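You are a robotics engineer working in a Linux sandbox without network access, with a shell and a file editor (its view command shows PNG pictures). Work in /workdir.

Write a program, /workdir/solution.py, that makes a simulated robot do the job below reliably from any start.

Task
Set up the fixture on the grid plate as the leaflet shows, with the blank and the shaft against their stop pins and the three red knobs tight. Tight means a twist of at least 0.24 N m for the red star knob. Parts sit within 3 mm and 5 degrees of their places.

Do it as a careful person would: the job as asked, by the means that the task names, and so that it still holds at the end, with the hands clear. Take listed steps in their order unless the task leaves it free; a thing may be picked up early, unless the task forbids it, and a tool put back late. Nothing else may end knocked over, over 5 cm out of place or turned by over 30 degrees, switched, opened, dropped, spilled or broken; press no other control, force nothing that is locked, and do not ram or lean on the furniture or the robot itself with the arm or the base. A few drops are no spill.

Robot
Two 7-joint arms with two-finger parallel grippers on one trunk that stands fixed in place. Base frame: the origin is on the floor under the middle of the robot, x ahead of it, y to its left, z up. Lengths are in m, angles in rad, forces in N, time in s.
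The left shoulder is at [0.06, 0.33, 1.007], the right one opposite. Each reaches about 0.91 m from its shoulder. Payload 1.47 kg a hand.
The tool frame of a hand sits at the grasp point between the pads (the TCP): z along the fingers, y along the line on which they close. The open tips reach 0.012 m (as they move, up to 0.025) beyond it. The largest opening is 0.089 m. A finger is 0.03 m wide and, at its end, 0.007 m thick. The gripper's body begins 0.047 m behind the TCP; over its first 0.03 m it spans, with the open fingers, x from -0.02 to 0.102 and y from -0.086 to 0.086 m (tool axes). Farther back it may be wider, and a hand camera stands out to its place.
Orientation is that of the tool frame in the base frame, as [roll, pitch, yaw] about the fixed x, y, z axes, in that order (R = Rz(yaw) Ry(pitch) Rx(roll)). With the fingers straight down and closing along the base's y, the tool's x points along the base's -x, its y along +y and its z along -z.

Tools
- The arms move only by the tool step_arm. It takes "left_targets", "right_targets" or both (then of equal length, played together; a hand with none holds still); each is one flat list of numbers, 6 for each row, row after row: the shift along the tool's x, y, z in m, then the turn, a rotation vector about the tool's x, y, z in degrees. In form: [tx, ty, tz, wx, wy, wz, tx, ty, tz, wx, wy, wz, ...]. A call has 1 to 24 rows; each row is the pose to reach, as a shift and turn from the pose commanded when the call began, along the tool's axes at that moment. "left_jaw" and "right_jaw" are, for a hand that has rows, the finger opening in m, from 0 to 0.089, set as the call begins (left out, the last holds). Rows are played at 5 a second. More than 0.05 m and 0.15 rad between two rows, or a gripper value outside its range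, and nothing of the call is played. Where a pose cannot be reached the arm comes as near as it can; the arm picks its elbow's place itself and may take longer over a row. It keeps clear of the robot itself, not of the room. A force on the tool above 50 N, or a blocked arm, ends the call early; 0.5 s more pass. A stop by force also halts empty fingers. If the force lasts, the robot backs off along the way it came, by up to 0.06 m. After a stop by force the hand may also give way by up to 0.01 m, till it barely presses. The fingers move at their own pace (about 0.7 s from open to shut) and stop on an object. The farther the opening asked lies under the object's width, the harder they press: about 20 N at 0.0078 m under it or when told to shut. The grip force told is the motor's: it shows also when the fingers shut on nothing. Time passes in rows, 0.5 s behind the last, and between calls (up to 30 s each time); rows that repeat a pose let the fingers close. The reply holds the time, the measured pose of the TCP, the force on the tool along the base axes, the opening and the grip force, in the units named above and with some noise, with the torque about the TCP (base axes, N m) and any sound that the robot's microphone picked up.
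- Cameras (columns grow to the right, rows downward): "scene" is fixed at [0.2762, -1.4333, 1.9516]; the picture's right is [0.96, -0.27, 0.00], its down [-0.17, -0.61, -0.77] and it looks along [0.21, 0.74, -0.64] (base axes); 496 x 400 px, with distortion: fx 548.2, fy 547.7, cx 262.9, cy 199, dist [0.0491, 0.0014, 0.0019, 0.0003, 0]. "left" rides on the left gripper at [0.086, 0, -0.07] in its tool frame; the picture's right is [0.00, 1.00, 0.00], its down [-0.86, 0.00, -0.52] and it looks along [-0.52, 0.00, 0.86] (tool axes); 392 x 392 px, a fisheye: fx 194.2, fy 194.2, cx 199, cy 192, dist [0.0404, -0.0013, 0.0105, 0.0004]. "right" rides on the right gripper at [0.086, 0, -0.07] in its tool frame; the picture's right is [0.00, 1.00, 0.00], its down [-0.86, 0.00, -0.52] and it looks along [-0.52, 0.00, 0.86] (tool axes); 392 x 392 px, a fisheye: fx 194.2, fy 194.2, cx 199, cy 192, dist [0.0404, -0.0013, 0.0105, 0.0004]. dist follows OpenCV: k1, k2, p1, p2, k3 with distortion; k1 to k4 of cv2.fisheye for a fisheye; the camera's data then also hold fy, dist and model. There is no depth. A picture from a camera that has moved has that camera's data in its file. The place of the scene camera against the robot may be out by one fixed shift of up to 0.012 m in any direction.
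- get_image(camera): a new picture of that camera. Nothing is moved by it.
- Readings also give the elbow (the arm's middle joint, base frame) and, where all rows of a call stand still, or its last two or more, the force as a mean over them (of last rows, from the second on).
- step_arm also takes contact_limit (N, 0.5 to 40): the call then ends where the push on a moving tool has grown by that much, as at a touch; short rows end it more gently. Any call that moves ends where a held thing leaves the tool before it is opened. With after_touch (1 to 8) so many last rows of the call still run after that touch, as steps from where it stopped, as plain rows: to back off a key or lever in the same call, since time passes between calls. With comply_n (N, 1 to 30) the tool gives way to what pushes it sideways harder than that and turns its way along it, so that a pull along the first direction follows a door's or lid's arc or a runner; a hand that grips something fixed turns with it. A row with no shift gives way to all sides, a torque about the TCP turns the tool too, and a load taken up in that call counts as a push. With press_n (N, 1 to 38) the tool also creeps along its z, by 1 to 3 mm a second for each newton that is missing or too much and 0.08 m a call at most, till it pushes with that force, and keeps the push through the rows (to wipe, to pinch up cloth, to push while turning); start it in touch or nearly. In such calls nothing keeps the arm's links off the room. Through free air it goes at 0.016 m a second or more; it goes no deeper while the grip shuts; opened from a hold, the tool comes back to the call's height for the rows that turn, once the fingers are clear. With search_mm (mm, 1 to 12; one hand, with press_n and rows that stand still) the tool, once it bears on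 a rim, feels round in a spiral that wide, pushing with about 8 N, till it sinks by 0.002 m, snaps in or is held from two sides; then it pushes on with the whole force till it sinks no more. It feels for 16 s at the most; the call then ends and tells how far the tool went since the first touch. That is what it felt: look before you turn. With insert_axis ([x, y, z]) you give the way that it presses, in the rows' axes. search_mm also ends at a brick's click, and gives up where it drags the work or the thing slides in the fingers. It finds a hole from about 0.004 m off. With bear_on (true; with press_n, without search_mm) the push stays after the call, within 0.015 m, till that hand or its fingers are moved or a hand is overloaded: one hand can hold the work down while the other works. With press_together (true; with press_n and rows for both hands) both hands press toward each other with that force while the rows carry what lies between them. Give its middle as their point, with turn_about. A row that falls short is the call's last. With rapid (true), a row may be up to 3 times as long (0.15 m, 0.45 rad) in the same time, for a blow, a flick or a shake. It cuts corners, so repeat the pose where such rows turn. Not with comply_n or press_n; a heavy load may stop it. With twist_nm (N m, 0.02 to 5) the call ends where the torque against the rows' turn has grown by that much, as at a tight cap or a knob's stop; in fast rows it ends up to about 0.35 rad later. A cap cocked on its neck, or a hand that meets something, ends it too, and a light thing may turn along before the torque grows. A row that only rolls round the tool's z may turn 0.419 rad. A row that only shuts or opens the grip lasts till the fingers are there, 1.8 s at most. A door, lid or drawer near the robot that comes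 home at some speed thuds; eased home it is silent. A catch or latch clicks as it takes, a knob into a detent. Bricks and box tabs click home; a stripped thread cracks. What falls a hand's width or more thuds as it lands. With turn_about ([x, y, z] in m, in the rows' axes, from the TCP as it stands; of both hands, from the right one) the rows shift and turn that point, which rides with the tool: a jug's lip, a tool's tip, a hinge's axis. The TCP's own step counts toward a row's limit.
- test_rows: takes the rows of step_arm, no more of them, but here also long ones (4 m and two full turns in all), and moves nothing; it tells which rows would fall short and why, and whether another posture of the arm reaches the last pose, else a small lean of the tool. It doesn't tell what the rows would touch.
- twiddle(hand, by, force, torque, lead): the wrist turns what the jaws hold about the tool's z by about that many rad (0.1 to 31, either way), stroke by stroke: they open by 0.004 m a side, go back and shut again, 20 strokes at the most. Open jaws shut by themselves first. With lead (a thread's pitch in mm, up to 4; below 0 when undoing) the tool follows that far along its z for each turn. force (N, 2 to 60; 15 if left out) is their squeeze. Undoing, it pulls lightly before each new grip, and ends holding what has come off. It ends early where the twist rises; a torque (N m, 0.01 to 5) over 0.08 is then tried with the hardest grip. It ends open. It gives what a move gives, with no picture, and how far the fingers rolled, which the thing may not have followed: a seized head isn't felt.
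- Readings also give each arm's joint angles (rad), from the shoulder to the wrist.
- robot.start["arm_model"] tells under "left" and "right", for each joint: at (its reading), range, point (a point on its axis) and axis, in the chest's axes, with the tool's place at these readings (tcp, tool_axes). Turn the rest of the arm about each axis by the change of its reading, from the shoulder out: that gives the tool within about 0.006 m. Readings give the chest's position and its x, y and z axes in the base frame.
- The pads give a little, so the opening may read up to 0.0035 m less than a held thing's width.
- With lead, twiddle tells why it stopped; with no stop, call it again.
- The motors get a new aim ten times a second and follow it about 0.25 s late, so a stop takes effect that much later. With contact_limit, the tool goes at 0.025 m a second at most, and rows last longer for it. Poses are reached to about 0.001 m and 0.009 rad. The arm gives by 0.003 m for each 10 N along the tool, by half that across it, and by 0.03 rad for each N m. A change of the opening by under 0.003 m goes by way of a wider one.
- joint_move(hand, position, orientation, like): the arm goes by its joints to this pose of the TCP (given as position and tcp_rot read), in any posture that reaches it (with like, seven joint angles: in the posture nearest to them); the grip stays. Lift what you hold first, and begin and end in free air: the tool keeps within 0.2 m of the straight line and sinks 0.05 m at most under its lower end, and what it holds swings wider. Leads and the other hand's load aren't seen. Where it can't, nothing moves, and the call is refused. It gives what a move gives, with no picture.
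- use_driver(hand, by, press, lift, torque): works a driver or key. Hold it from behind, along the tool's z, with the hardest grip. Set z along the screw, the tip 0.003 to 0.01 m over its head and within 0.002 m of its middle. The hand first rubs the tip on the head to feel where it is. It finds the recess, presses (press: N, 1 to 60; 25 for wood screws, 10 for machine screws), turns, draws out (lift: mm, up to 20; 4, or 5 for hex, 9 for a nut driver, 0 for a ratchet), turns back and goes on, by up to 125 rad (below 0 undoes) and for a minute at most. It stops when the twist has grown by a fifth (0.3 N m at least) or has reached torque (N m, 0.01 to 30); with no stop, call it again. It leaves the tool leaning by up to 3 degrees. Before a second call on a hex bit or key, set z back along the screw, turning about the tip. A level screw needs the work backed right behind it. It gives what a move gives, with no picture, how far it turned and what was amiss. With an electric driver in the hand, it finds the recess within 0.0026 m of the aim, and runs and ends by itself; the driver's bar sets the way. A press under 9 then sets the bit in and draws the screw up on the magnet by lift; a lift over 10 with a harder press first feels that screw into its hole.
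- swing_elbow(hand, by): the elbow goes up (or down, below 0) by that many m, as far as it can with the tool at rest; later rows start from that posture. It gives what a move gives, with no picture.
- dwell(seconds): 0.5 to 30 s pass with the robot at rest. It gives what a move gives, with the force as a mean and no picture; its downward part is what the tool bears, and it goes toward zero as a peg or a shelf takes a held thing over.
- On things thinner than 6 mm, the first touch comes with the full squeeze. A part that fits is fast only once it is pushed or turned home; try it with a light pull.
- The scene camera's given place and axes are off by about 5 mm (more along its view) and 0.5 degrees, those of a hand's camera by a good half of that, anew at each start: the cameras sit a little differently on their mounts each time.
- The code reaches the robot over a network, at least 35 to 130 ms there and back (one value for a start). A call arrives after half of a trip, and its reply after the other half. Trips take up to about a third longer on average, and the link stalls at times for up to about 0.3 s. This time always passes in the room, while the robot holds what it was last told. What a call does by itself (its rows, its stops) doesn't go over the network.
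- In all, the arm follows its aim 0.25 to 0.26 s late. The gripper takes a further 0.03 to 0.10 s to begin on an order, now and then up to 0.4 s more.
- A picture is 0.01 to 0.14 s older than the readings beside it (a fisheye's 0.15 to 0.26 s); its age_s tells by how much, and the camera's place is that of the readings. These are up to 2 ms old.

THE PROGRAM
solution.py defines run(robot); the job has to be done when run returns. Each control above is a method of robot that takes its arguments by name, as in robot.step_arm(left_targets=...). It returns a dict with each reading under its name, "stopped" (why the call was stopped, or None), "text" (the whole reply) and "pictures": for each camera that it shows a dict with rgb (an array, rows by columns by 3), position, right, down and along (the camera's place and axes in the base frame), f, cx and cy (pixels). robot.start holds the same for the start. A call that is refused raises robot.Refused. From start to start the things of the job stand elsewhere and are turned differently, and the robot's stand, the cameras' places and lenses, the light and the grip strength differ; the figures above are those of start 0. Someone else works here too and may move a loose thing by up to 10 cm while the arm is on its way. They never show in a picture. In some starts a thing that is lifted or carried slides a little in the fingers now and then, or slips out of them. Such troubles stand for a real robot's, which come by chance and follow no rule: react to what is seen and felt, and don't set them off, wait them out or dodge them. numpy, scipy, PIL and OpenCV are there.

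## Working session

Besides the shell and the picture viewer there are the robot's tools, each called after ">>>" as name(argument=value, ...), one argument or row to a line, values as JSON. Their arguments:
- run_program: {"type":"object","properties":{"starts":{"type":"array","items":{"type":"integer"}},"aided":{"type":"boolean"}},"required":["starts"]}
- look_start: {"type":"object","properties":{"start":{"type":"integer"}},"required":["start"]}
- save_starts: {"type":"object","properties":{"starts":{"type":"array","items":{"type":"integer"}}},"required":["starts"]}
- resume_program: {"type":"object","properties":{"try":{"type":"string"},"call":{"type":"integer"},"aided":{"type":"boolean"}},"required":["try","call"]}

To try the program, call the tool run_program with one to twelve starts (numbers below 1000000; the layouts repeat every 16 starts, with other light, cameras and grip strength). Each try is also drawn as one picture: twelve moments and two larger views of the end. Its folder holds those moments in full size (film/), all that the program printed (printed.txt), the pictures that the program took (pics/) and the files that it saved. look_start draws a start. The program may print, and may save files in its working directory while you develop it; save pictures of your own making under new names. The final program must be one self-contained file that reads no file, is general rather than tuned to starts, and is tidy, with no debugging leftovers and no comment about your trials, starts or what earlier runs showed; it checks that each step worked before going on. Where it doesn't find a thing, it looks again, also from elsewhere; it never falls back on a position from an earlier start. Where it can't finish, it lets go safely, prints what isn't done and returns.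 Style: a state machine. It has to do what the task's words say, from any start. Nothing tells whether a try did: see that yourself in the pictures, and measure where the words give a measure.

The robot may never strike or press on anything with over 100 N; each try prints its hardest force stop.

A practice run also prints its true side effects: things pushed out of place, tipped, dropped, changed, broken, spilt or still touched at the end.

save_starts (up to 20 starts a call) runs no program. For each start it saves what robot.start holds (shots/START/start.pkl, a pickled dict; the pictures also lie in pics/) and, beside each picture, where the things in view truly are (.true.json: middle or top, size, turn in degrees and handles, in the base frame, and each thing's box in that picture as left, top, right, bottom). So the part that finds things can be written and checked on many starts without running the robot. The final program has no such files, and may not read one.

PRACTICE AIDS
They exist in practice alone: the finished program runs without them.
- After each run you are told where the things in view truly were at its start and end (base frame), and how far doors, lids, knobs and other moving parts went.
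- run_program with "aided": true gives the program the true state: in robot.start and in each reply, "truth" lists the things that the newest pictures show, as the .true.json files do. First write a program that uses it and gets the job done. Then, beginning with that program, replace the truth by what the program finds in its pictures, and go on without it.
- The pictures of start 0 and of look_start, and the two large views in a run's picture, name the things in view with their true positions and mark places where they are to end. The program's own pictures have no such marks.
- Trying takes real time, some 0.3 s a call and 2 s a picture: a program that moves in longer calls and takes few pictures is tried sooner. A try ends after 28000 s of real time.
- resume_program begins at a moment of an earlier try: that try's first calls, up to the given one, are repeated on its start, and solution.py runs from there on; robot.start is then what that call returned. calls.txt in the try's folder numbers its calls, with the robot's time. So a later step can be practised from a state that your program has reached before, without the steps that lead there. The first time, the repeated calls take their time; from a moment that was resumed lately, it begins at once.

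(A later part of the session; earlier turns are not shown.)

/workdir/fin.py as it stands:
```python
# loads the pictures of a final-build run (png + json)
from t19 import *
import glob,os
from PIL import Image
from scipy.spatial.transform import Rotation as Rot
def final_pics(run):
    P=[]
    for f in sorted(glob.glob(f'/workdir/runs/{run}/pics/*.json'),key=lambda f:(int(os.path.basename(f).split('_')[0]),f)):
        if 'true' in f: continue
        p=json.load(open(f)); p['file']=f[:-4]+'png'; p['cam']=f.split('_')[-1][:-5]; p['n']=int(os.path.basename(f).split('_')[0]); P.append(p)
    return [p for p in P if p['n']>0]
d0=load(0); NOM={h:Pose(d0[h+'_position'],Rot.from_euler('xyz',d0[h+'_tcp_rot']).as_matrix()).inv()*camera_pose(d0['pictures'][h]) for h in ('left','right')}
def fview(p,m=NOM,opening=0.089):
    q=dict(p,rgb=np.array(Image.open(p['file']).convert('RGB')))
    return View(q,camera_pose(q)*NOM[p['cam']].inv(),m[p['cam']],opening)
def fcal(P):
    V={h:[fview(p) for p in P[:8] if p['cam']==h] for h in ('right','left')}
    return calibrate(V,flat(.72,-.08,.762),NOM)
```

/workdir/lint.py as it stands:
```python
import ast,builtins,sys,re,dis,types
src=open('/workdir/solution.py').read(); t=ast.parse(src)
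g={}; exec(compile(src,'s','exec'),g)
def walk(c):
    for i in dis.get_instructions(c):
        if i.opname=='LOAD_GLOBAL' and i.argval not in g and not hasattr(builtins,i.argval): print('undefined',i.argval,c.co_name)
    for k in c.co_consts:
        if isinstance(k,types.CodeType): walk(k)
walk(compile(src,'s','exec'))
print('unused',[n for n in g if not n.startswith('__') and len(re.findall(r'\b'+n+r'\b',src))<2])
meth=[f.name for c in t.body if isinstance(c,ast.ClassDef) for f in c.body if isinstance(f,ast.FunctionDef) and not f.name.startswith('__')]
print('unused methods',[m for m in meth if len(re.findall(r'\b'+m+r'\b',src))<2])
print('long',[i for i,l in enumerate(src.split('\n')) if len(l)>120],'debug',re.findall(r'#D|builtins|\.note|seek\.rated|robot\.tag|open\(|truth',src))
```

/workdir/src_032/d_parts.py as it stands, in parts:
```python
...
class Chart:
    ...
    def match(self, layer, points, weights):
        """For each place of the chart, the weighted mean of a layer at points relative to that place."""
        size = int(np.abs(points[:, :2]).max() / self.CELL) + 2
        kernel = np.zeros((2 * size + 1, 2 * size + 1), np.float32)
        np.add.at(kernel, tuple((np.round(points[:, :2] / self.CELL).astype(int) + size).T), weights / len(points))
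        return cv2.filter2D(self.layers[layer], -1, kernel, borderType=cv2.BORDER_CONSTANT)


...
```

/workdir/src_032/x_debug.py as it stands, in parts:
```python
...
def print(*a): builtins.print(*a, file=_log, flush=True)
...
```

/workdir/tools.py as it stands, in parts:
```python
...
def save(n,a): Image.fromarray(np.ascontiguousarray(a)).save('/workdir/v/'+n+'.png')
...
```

View /workdir/runs/032_start157/film.png

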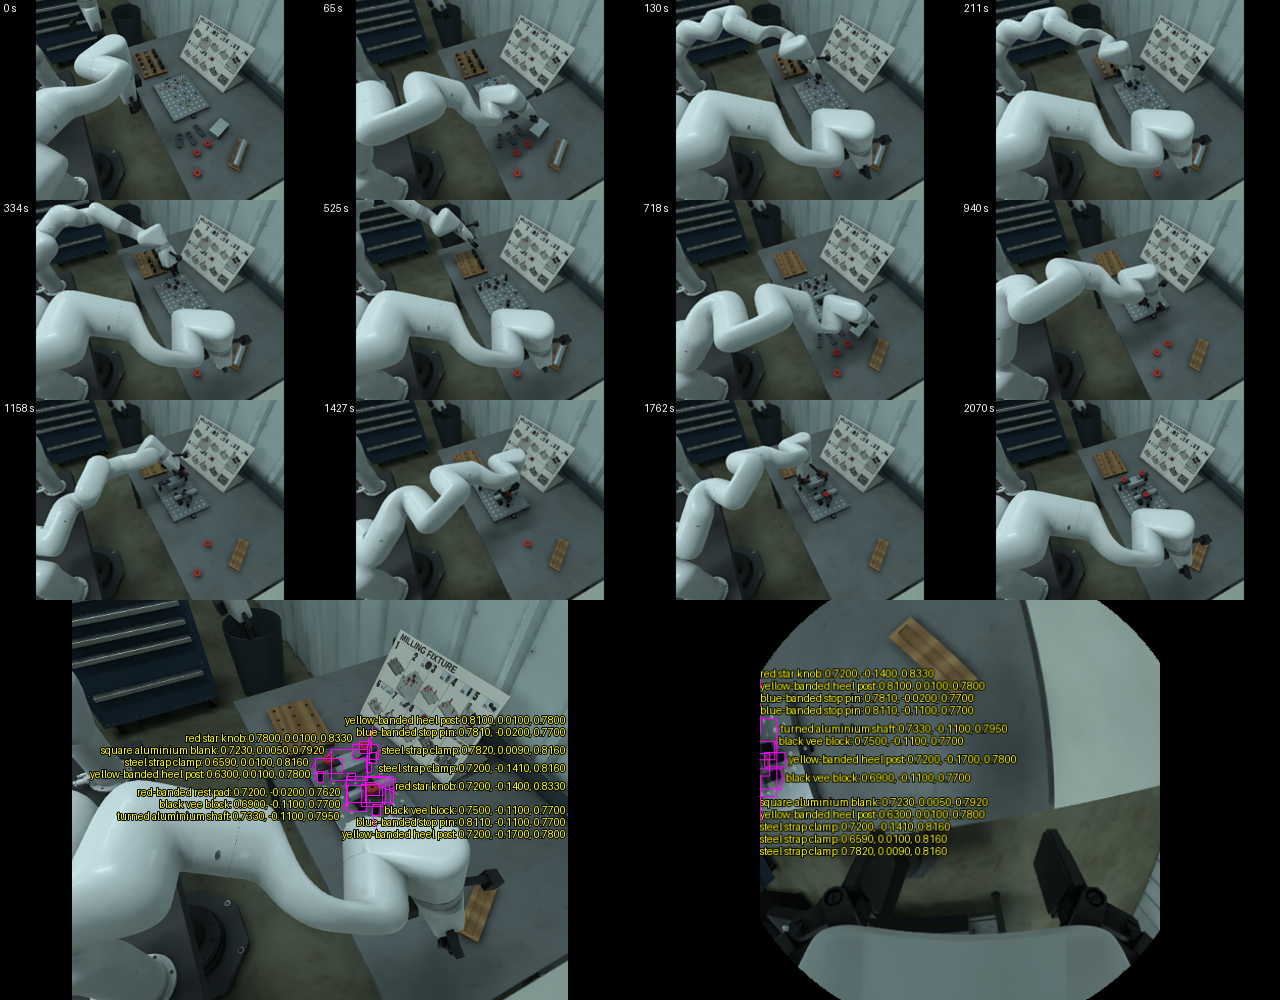

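```bash
cd /workdir; cat t41.py; python3 - <<'E'
L=[l.split() for l in open('/workdir/runs/032_start157/calls.txt')]
prev=0;out=[]
for n,t,_,k in [l[:4] for l in L]:
    n=int(n);t=float(t)
    if 495<=n<=600 or 690<=n<=800: out.append('%d%s%.1f'%(n,{'step_arm':':','get_image':'I','joint_move':'J'}.get(k,k),t-prev))
    prev=t
print(' '.join(out))
E
ls runs/032_start157/pics | grep png | tr '\n' ' ' | cut -c1-3500
```

```text
from fin import *
run=sys.argv[1]; P=final_pics(run); T={int(l.split()[0]):float(l.split()[1]) for l in open(f'runs/{run}/calls.txt')}
a,b=float(sys.argv[2]),float(sys.argv[3])
for k,p in enumerate(P):
    t=T.get(p['n']-1,0)
    if a<t<b:
        tool=camera_pose(p)*NOM[p['cam']].inv(); builtins.print(k,p['n'],t,p['cam'][0],tool.p,np.round(lean_of(tool.R)))
495I0.1 496:2.0 497I0.1 498:2.0 499I0.0 500:2.0 501I0.1 502:2.1 503I0.0 504:2.0 505I0.1 506:2.0 507I0.1 508:2.0 509I0.1 510:2.8 511I0.1 512:2.0 513I0.1 514:2.0 515I0.0 516:2.0 517I0.1 518:2.1 519I0.0 520:2.1 521I0.0 522:2.0 523I0.1 524:2.0 525I0.1 526:3.9 527:2.0 528I0.1 529:1.7 530:2.5 531:1.1 532:1.2 533:1.2 534:1.2 535:1.2 536:1.2 537:1.2 538:1.2 539:1.4 540:5.2 541:5.0 542:1.4 543:1.8 544:1.2 545:1.2 546:1.2 547:1.2 548:1.1 549:1.2 550:1.2 551:3.0 552:2.4 553:5.4 554:1.6 555:3.0 556:1.2 557:2.3 558:1.1 559:2.0 560:2.6 561I0.1 562:2.0 563I0.1 564:2.0 565I0.1 566:2.0 567I0.1 568:5.9 569J1.1 570:4.5 571:2.0 572I0.1 573:1.2 574:2.4 575:1.2 576:1.2 577:1.2 578:1.2 579:1.2 580:1.2 581:1.2 582:1.7 583:1.4 584:5.1 585:2.0 586:1.8 587:2.2 588:3.5 589:1.9 590:1.1 591:2.1 592:4.0 593J1.2 594:4.3 595:3.0 596:1.2 597:1.2 598:1.2 599:1.2 600:1.7 690:2.0 691I0.1 692:2.0 693I0.1 694:2.0 695I0.1 696:2.0 697I0.1 698:2.0 699I0.1 700:2.0 701I0.0 702:4.3 703:2.2 704I0.0 705:1.3 706:2.4 707:1.2 708:1.1 709:1.2 710:1.2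 711:1.2 712:1.2 713:1.7 714:1.4 715:5.2 716:4.6 717:1.8 718:1.2 719:3.0 720:2.4 721:4.9 722:3.0 723:1.2 724:1.2 725:1.2 726:1.2 727:2.2 728:1.1 729:2.0 730:3.0 731I0.1 732:2.0 733I0.1 734:2.0 735I0.1 736:2.0 737I0.1 738:3.9 739:2.1 740I0.1 741:1.2 742:2.5 743:1.2 744:1.7 745:1.3 746:5.6 747:1.8 748:1.1 749:1.2 750:1.2 751:1.2 752:1.2 753:2.4 754:5.1 755:2.0 756:1.2 757:5.4 758:1.2 759:1.2 760:1.2 761:1.2 762:1.2 763:1.2 764:1.2 765:2.1 766:5.2 767:2.0 768:1.2 769:1.9 770:5.1 771:1.6 772:3.1 773:1.2 774:1.1 775:1.2 776:1.3 777:1.2 778:1.2 779:1.7 780:5.2 781:1.4 782:5.2 783:1.3 784:5.2 785:1.8 786:5.3 787:1.3 788:5.2 789:1.2 790:5.2 791:1.2 792:5.2 793:1.1 794:5.2 795:1.4 796:5.2 797:1.6 798:5.2 799:1.2 800:5.2
000_left.png 000_right.png 000_scene.png 005_right.png 008_right.png 010_right.png 013_right.png 018_left.png 020_left.png 023_left.png 025_left.png 030_right.png 033_right.png 035_right.png 037_right.png 043_left.png 046_left.png 050_left.png 072_left.png 080_right.png 101_right.png 107_left.png 1122_right.png 1124_right.png 1126_right.png 1128_right.png 1130_right.png 1132_right.png 1134_right.png 1136_right.png 1138_right.png 1140_right.png 1142_right.png 1144_right.png 1146_right.png 1148_right.png 1150_right.png 1152_right.png 1155_right.png 1157_right.png 1159_right.png 1161_right.png 129_left.png 135_right.png 156_right.png 160_right.png 184_right.png 190_left.png 207_left.png 210_left.png 226_left.png 229_left.png 249_left.png 254_right.png 272_right.png 277_left.png 302_left.png 306_left.png 323_left.png 328_right.png 344_right.png 349_left.png 369_left.png 375_right.png 404_right.png 406_right.png 408_right.png 410_right.png 414_right.png 443_right.png 445_right.png 447_right.png 449_right.png 452_right.png 471_right.png 473_right.png 475_right.png 477_right.png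 480_right.png 502_right.png 504_right.png 506_right.png 508_right.png 511_right.png 529_right.png 531_right.png 533_right.png 535_right.png 537_right.png 539_right.png 541_right.png 543_right.png 545_right.png 547_right.png 549_right.png 551_right.png 553_right.png 555_right.png 557_right.png 559_right.png 562_right.png 564_right.png 566_right.png 568_right.png 570_right.png 572_right.png 574_right.png 576_right.png 579_right.png 613_right.png 615_right.png 617_right.png 619_right.png 624_left.png 744_right.png 746_right.png 748_right.png 750_right.png 752_right.png 754_right.png 756_right.png 758_right.png 761_right.png 789_right.png 791_right.png 793_right.png 795_right.png 798_right.png 893_right.png 895_right.png 897_right.png 899_right.png 902_right.png 
```

```bash
cd /workdir; python3 - <<'E'
import glob,re,numpy as np
H=[]
for f in sorted(glob.glob('runs/02[3-8]*/log.txt')+glob.glob('runs/03*/log.txt')):
    for l in open(f):
        m=re.match(r'down (-?0\.\d+(?:e-\d+)?) (\d+)',l)
        if m: H.append(float(m.group(1))*1000)
H=np.array(H); print(len(H), np.round(np.percentile(H,[0,2,10,50,90,98,100]),1))
E
grep -l "did not meet its stud" runs/*/printed.txt runs/*/log.txt 2>/dev/null
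python3 - <<'E'
from PIL import Image
import numpy as np
d='/workdir/runs/032_start157/pics/'
names=['579_right','613_right','619_right','624_left','761_right','789_right','795_right','798_right']
ims=[np.array(Image.open(d+n+'.png').convert('RGB')) for n in names]
im=np.vstack([np.hstack(ims[:4]),np.hstack(ims[4:])]); Image.fromarray((255*(im/255.)**0.75).astype(np.uint8)).save('/workdir/v/b.png')
E
```

```text
114 [7.1 7.2 7.4 7.7 8.7 9.5 9.7]
runs/032_start157/printed.txt
```

View /workdir/v/b.png

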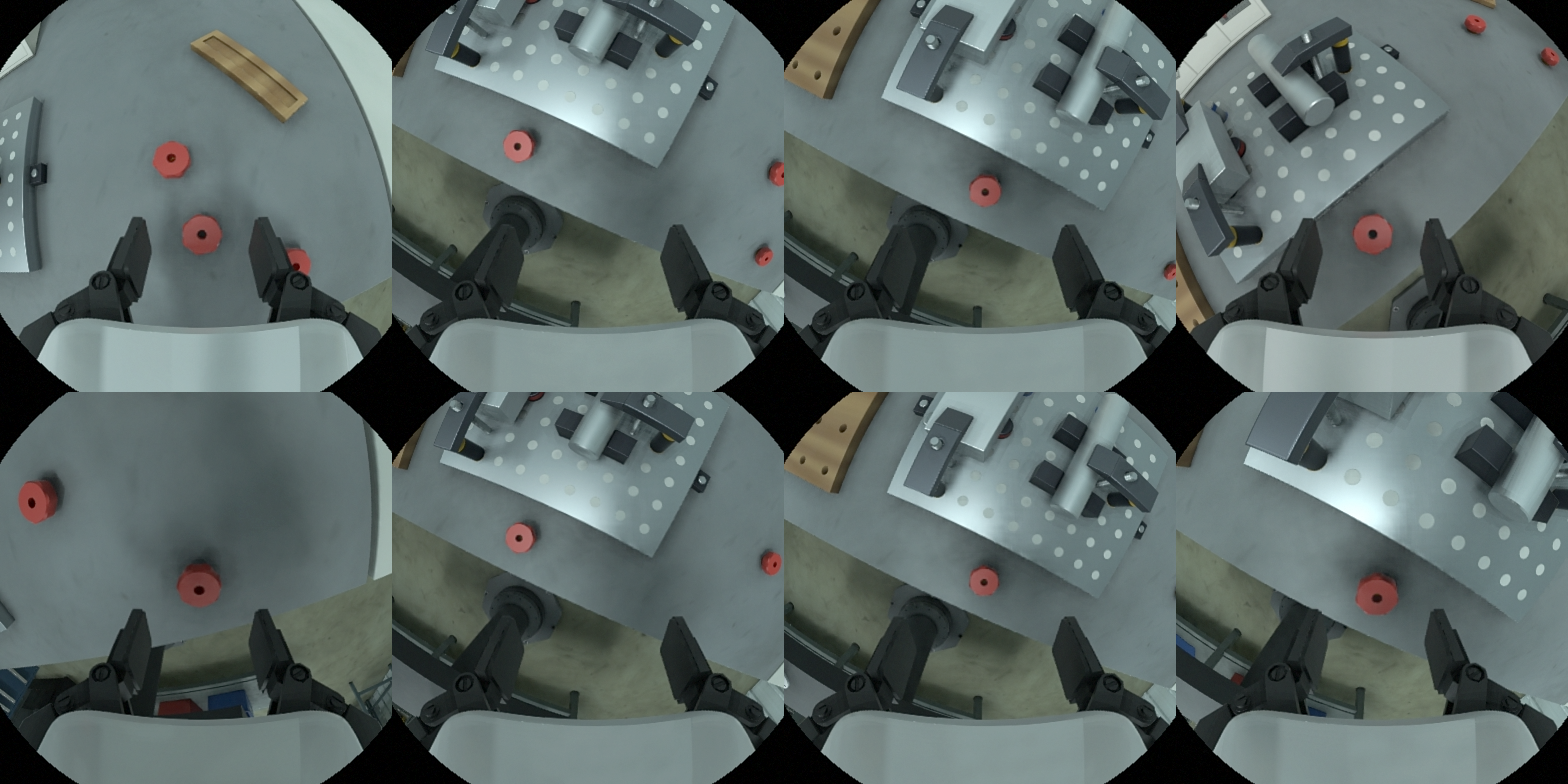

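```bash
cd /workdir; cmp solution.py runs/032_start159/solution.py && echo "delivered file = the one tried"; python3 lint.py; echo "--- imports / file access / aids"; grep -n "^import\|^from\|open(\|pickle\|truth\|time\.\|np.load\|imread\|imwrite\|builtins\|#D" solution.py; echo "--- prints"; grep -n "print(" solution.py; echo "--- wording"; grep -n -i "trial\|earlier run\|start [0-9]\|debug\|todo\|hack\|practice" solution.py; echo "--- comments"; grep -n "#" solution.py | cut -c1-150; echo; cat runs/032_start1*/printed.txt | grep Trouble | sed 's/Trouble with the \([a-z ]*\) at row.*: /\1: /' | sort | uniq -c | sort -rn; grep -l Trouble runs/032_start1*/printed.txt | wc -l; grep -h "hold" runs/032_start1*/printed.txt | grep -o "0\.[0-9]*" | sort | sed -n '1,3p;$p'
```

```text
delivered file = the one tried
unused []
unused methods []
long [] debug []
--- imports / file access / aids
11:import contextlib
12:import functools
13:import itertools
15:import cv2
16:import numpy as np
17:from scipy.optimize import least_squares
18:from scipy.spatial.distance import cdist
19:from scipy.spatial.transform import Rotation
--- prints
1341:                print(f'Trouble with {self.step}: {trouble}.')
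2010:        print(f'Not done: {"; ".join(left)}.' if left else f'The fixture is set up; the knobs hold {twists} N m.')
--- wording
--- comments
24:# The leaflet's plan. Holes are (row, column) from the plate's middle: rows count away from
25:# the robot, columns to its left.
95:# ---------------------------------------------------------------- pictures
240:# ---------------------------------------------------------------- the plate and the cameras
328:# ---------------------------------------------------------------- the parts
569:# ---------------------------------------------------------------- finding parts in pictures
779:# ---------------------------------------------------------------- the arms
944:# ---------------------------------------------------------------- choosing grasps
956:# For each kind: the hand's headings on it, the width between the fingers, and the heights on
957:# the part for the fingers' lowest corner, best first.
1266:# ---------------------------------------------------------------- the job
1290:# No finger fits between the seated shaft and its stud, so the shaft is let go on the vees' far flank.
1294:# The work is pushed this far past the place where it would just touch its pins, which have some play.
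1301:# How far a part may be off its place in the plate's frame, from and to, and turned by how many degrees.
1308:# Where the hands look from: offset from the plate's middle, heading and tilt.
1317:# From the plate's middle: where the bench is searched, and where a part may be set down for a new grip.
1345:    # ---- what is where
1394:    # ---- getting about
1497:    # ---- states: getting to know the bench
1586:    # ---- states: moving a part
1850:    # ---- states: the knobs
1950:    # ---- states: when something has gone wrong, and the end

      3 heel post: it does not go home.
      2 star knob: it did not meet its stud.
      2 blank: it does not sit in its place.
      1 vee block: it slipped out of the fingers.
      1 strap clamp: it slipped out of the fingers.
      1 stop pin: the fingers do not hold it.
      1 stop pin: it slipped out of the fingers.
      1 star knob: out of reach.
      1 star knob: it slipped out of the fingers.
      1 shaft: out of reach.
      1 rest pad: it slipped out of the fingers.
      1 heel post: it slipped out of the fingers.
7
0.29
0.31
0.31
0.49
```

View /workdir/runs/032_start156/film.png

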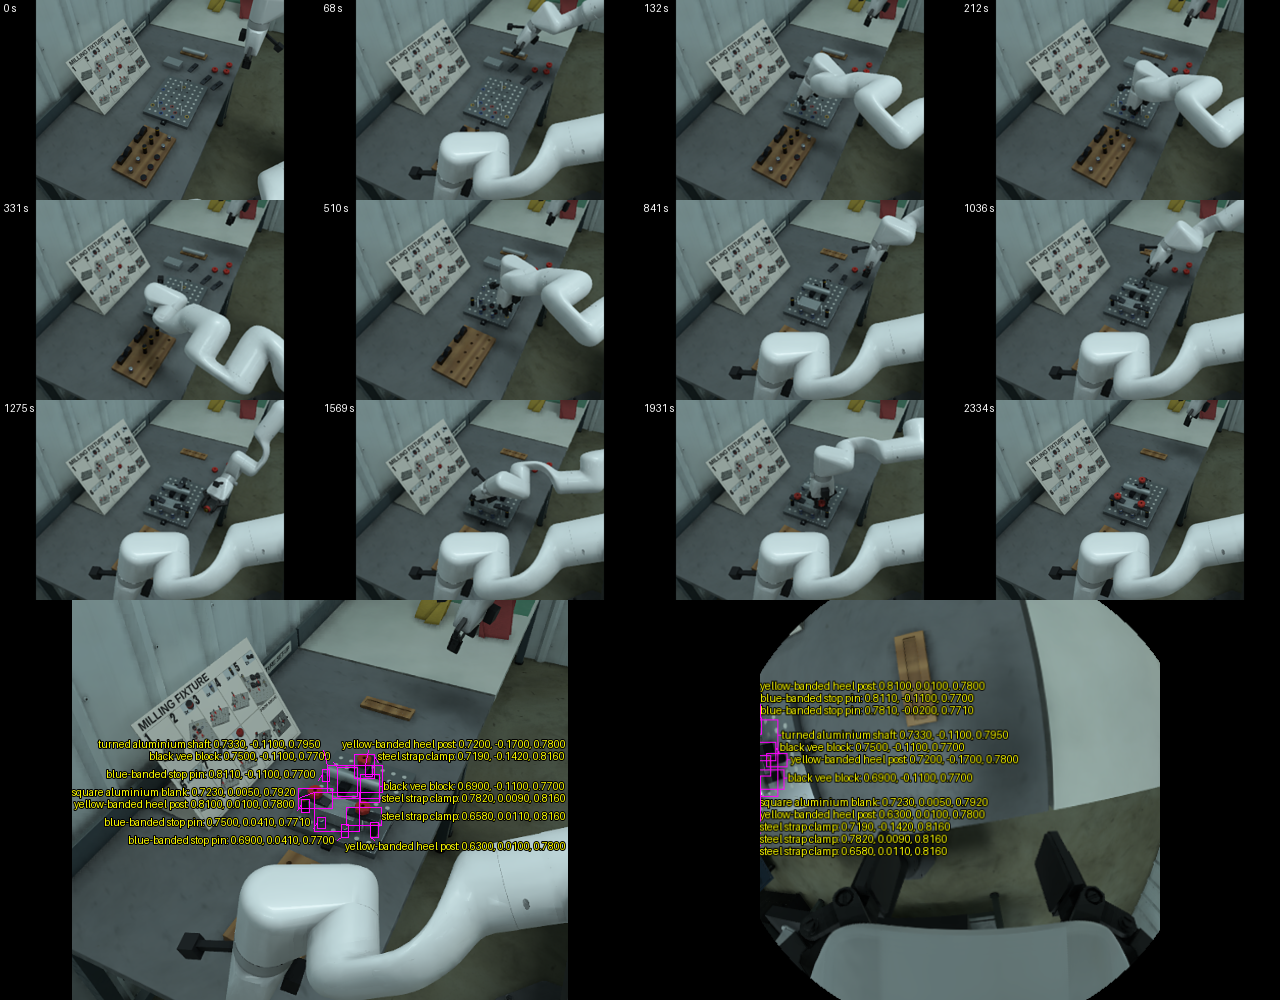

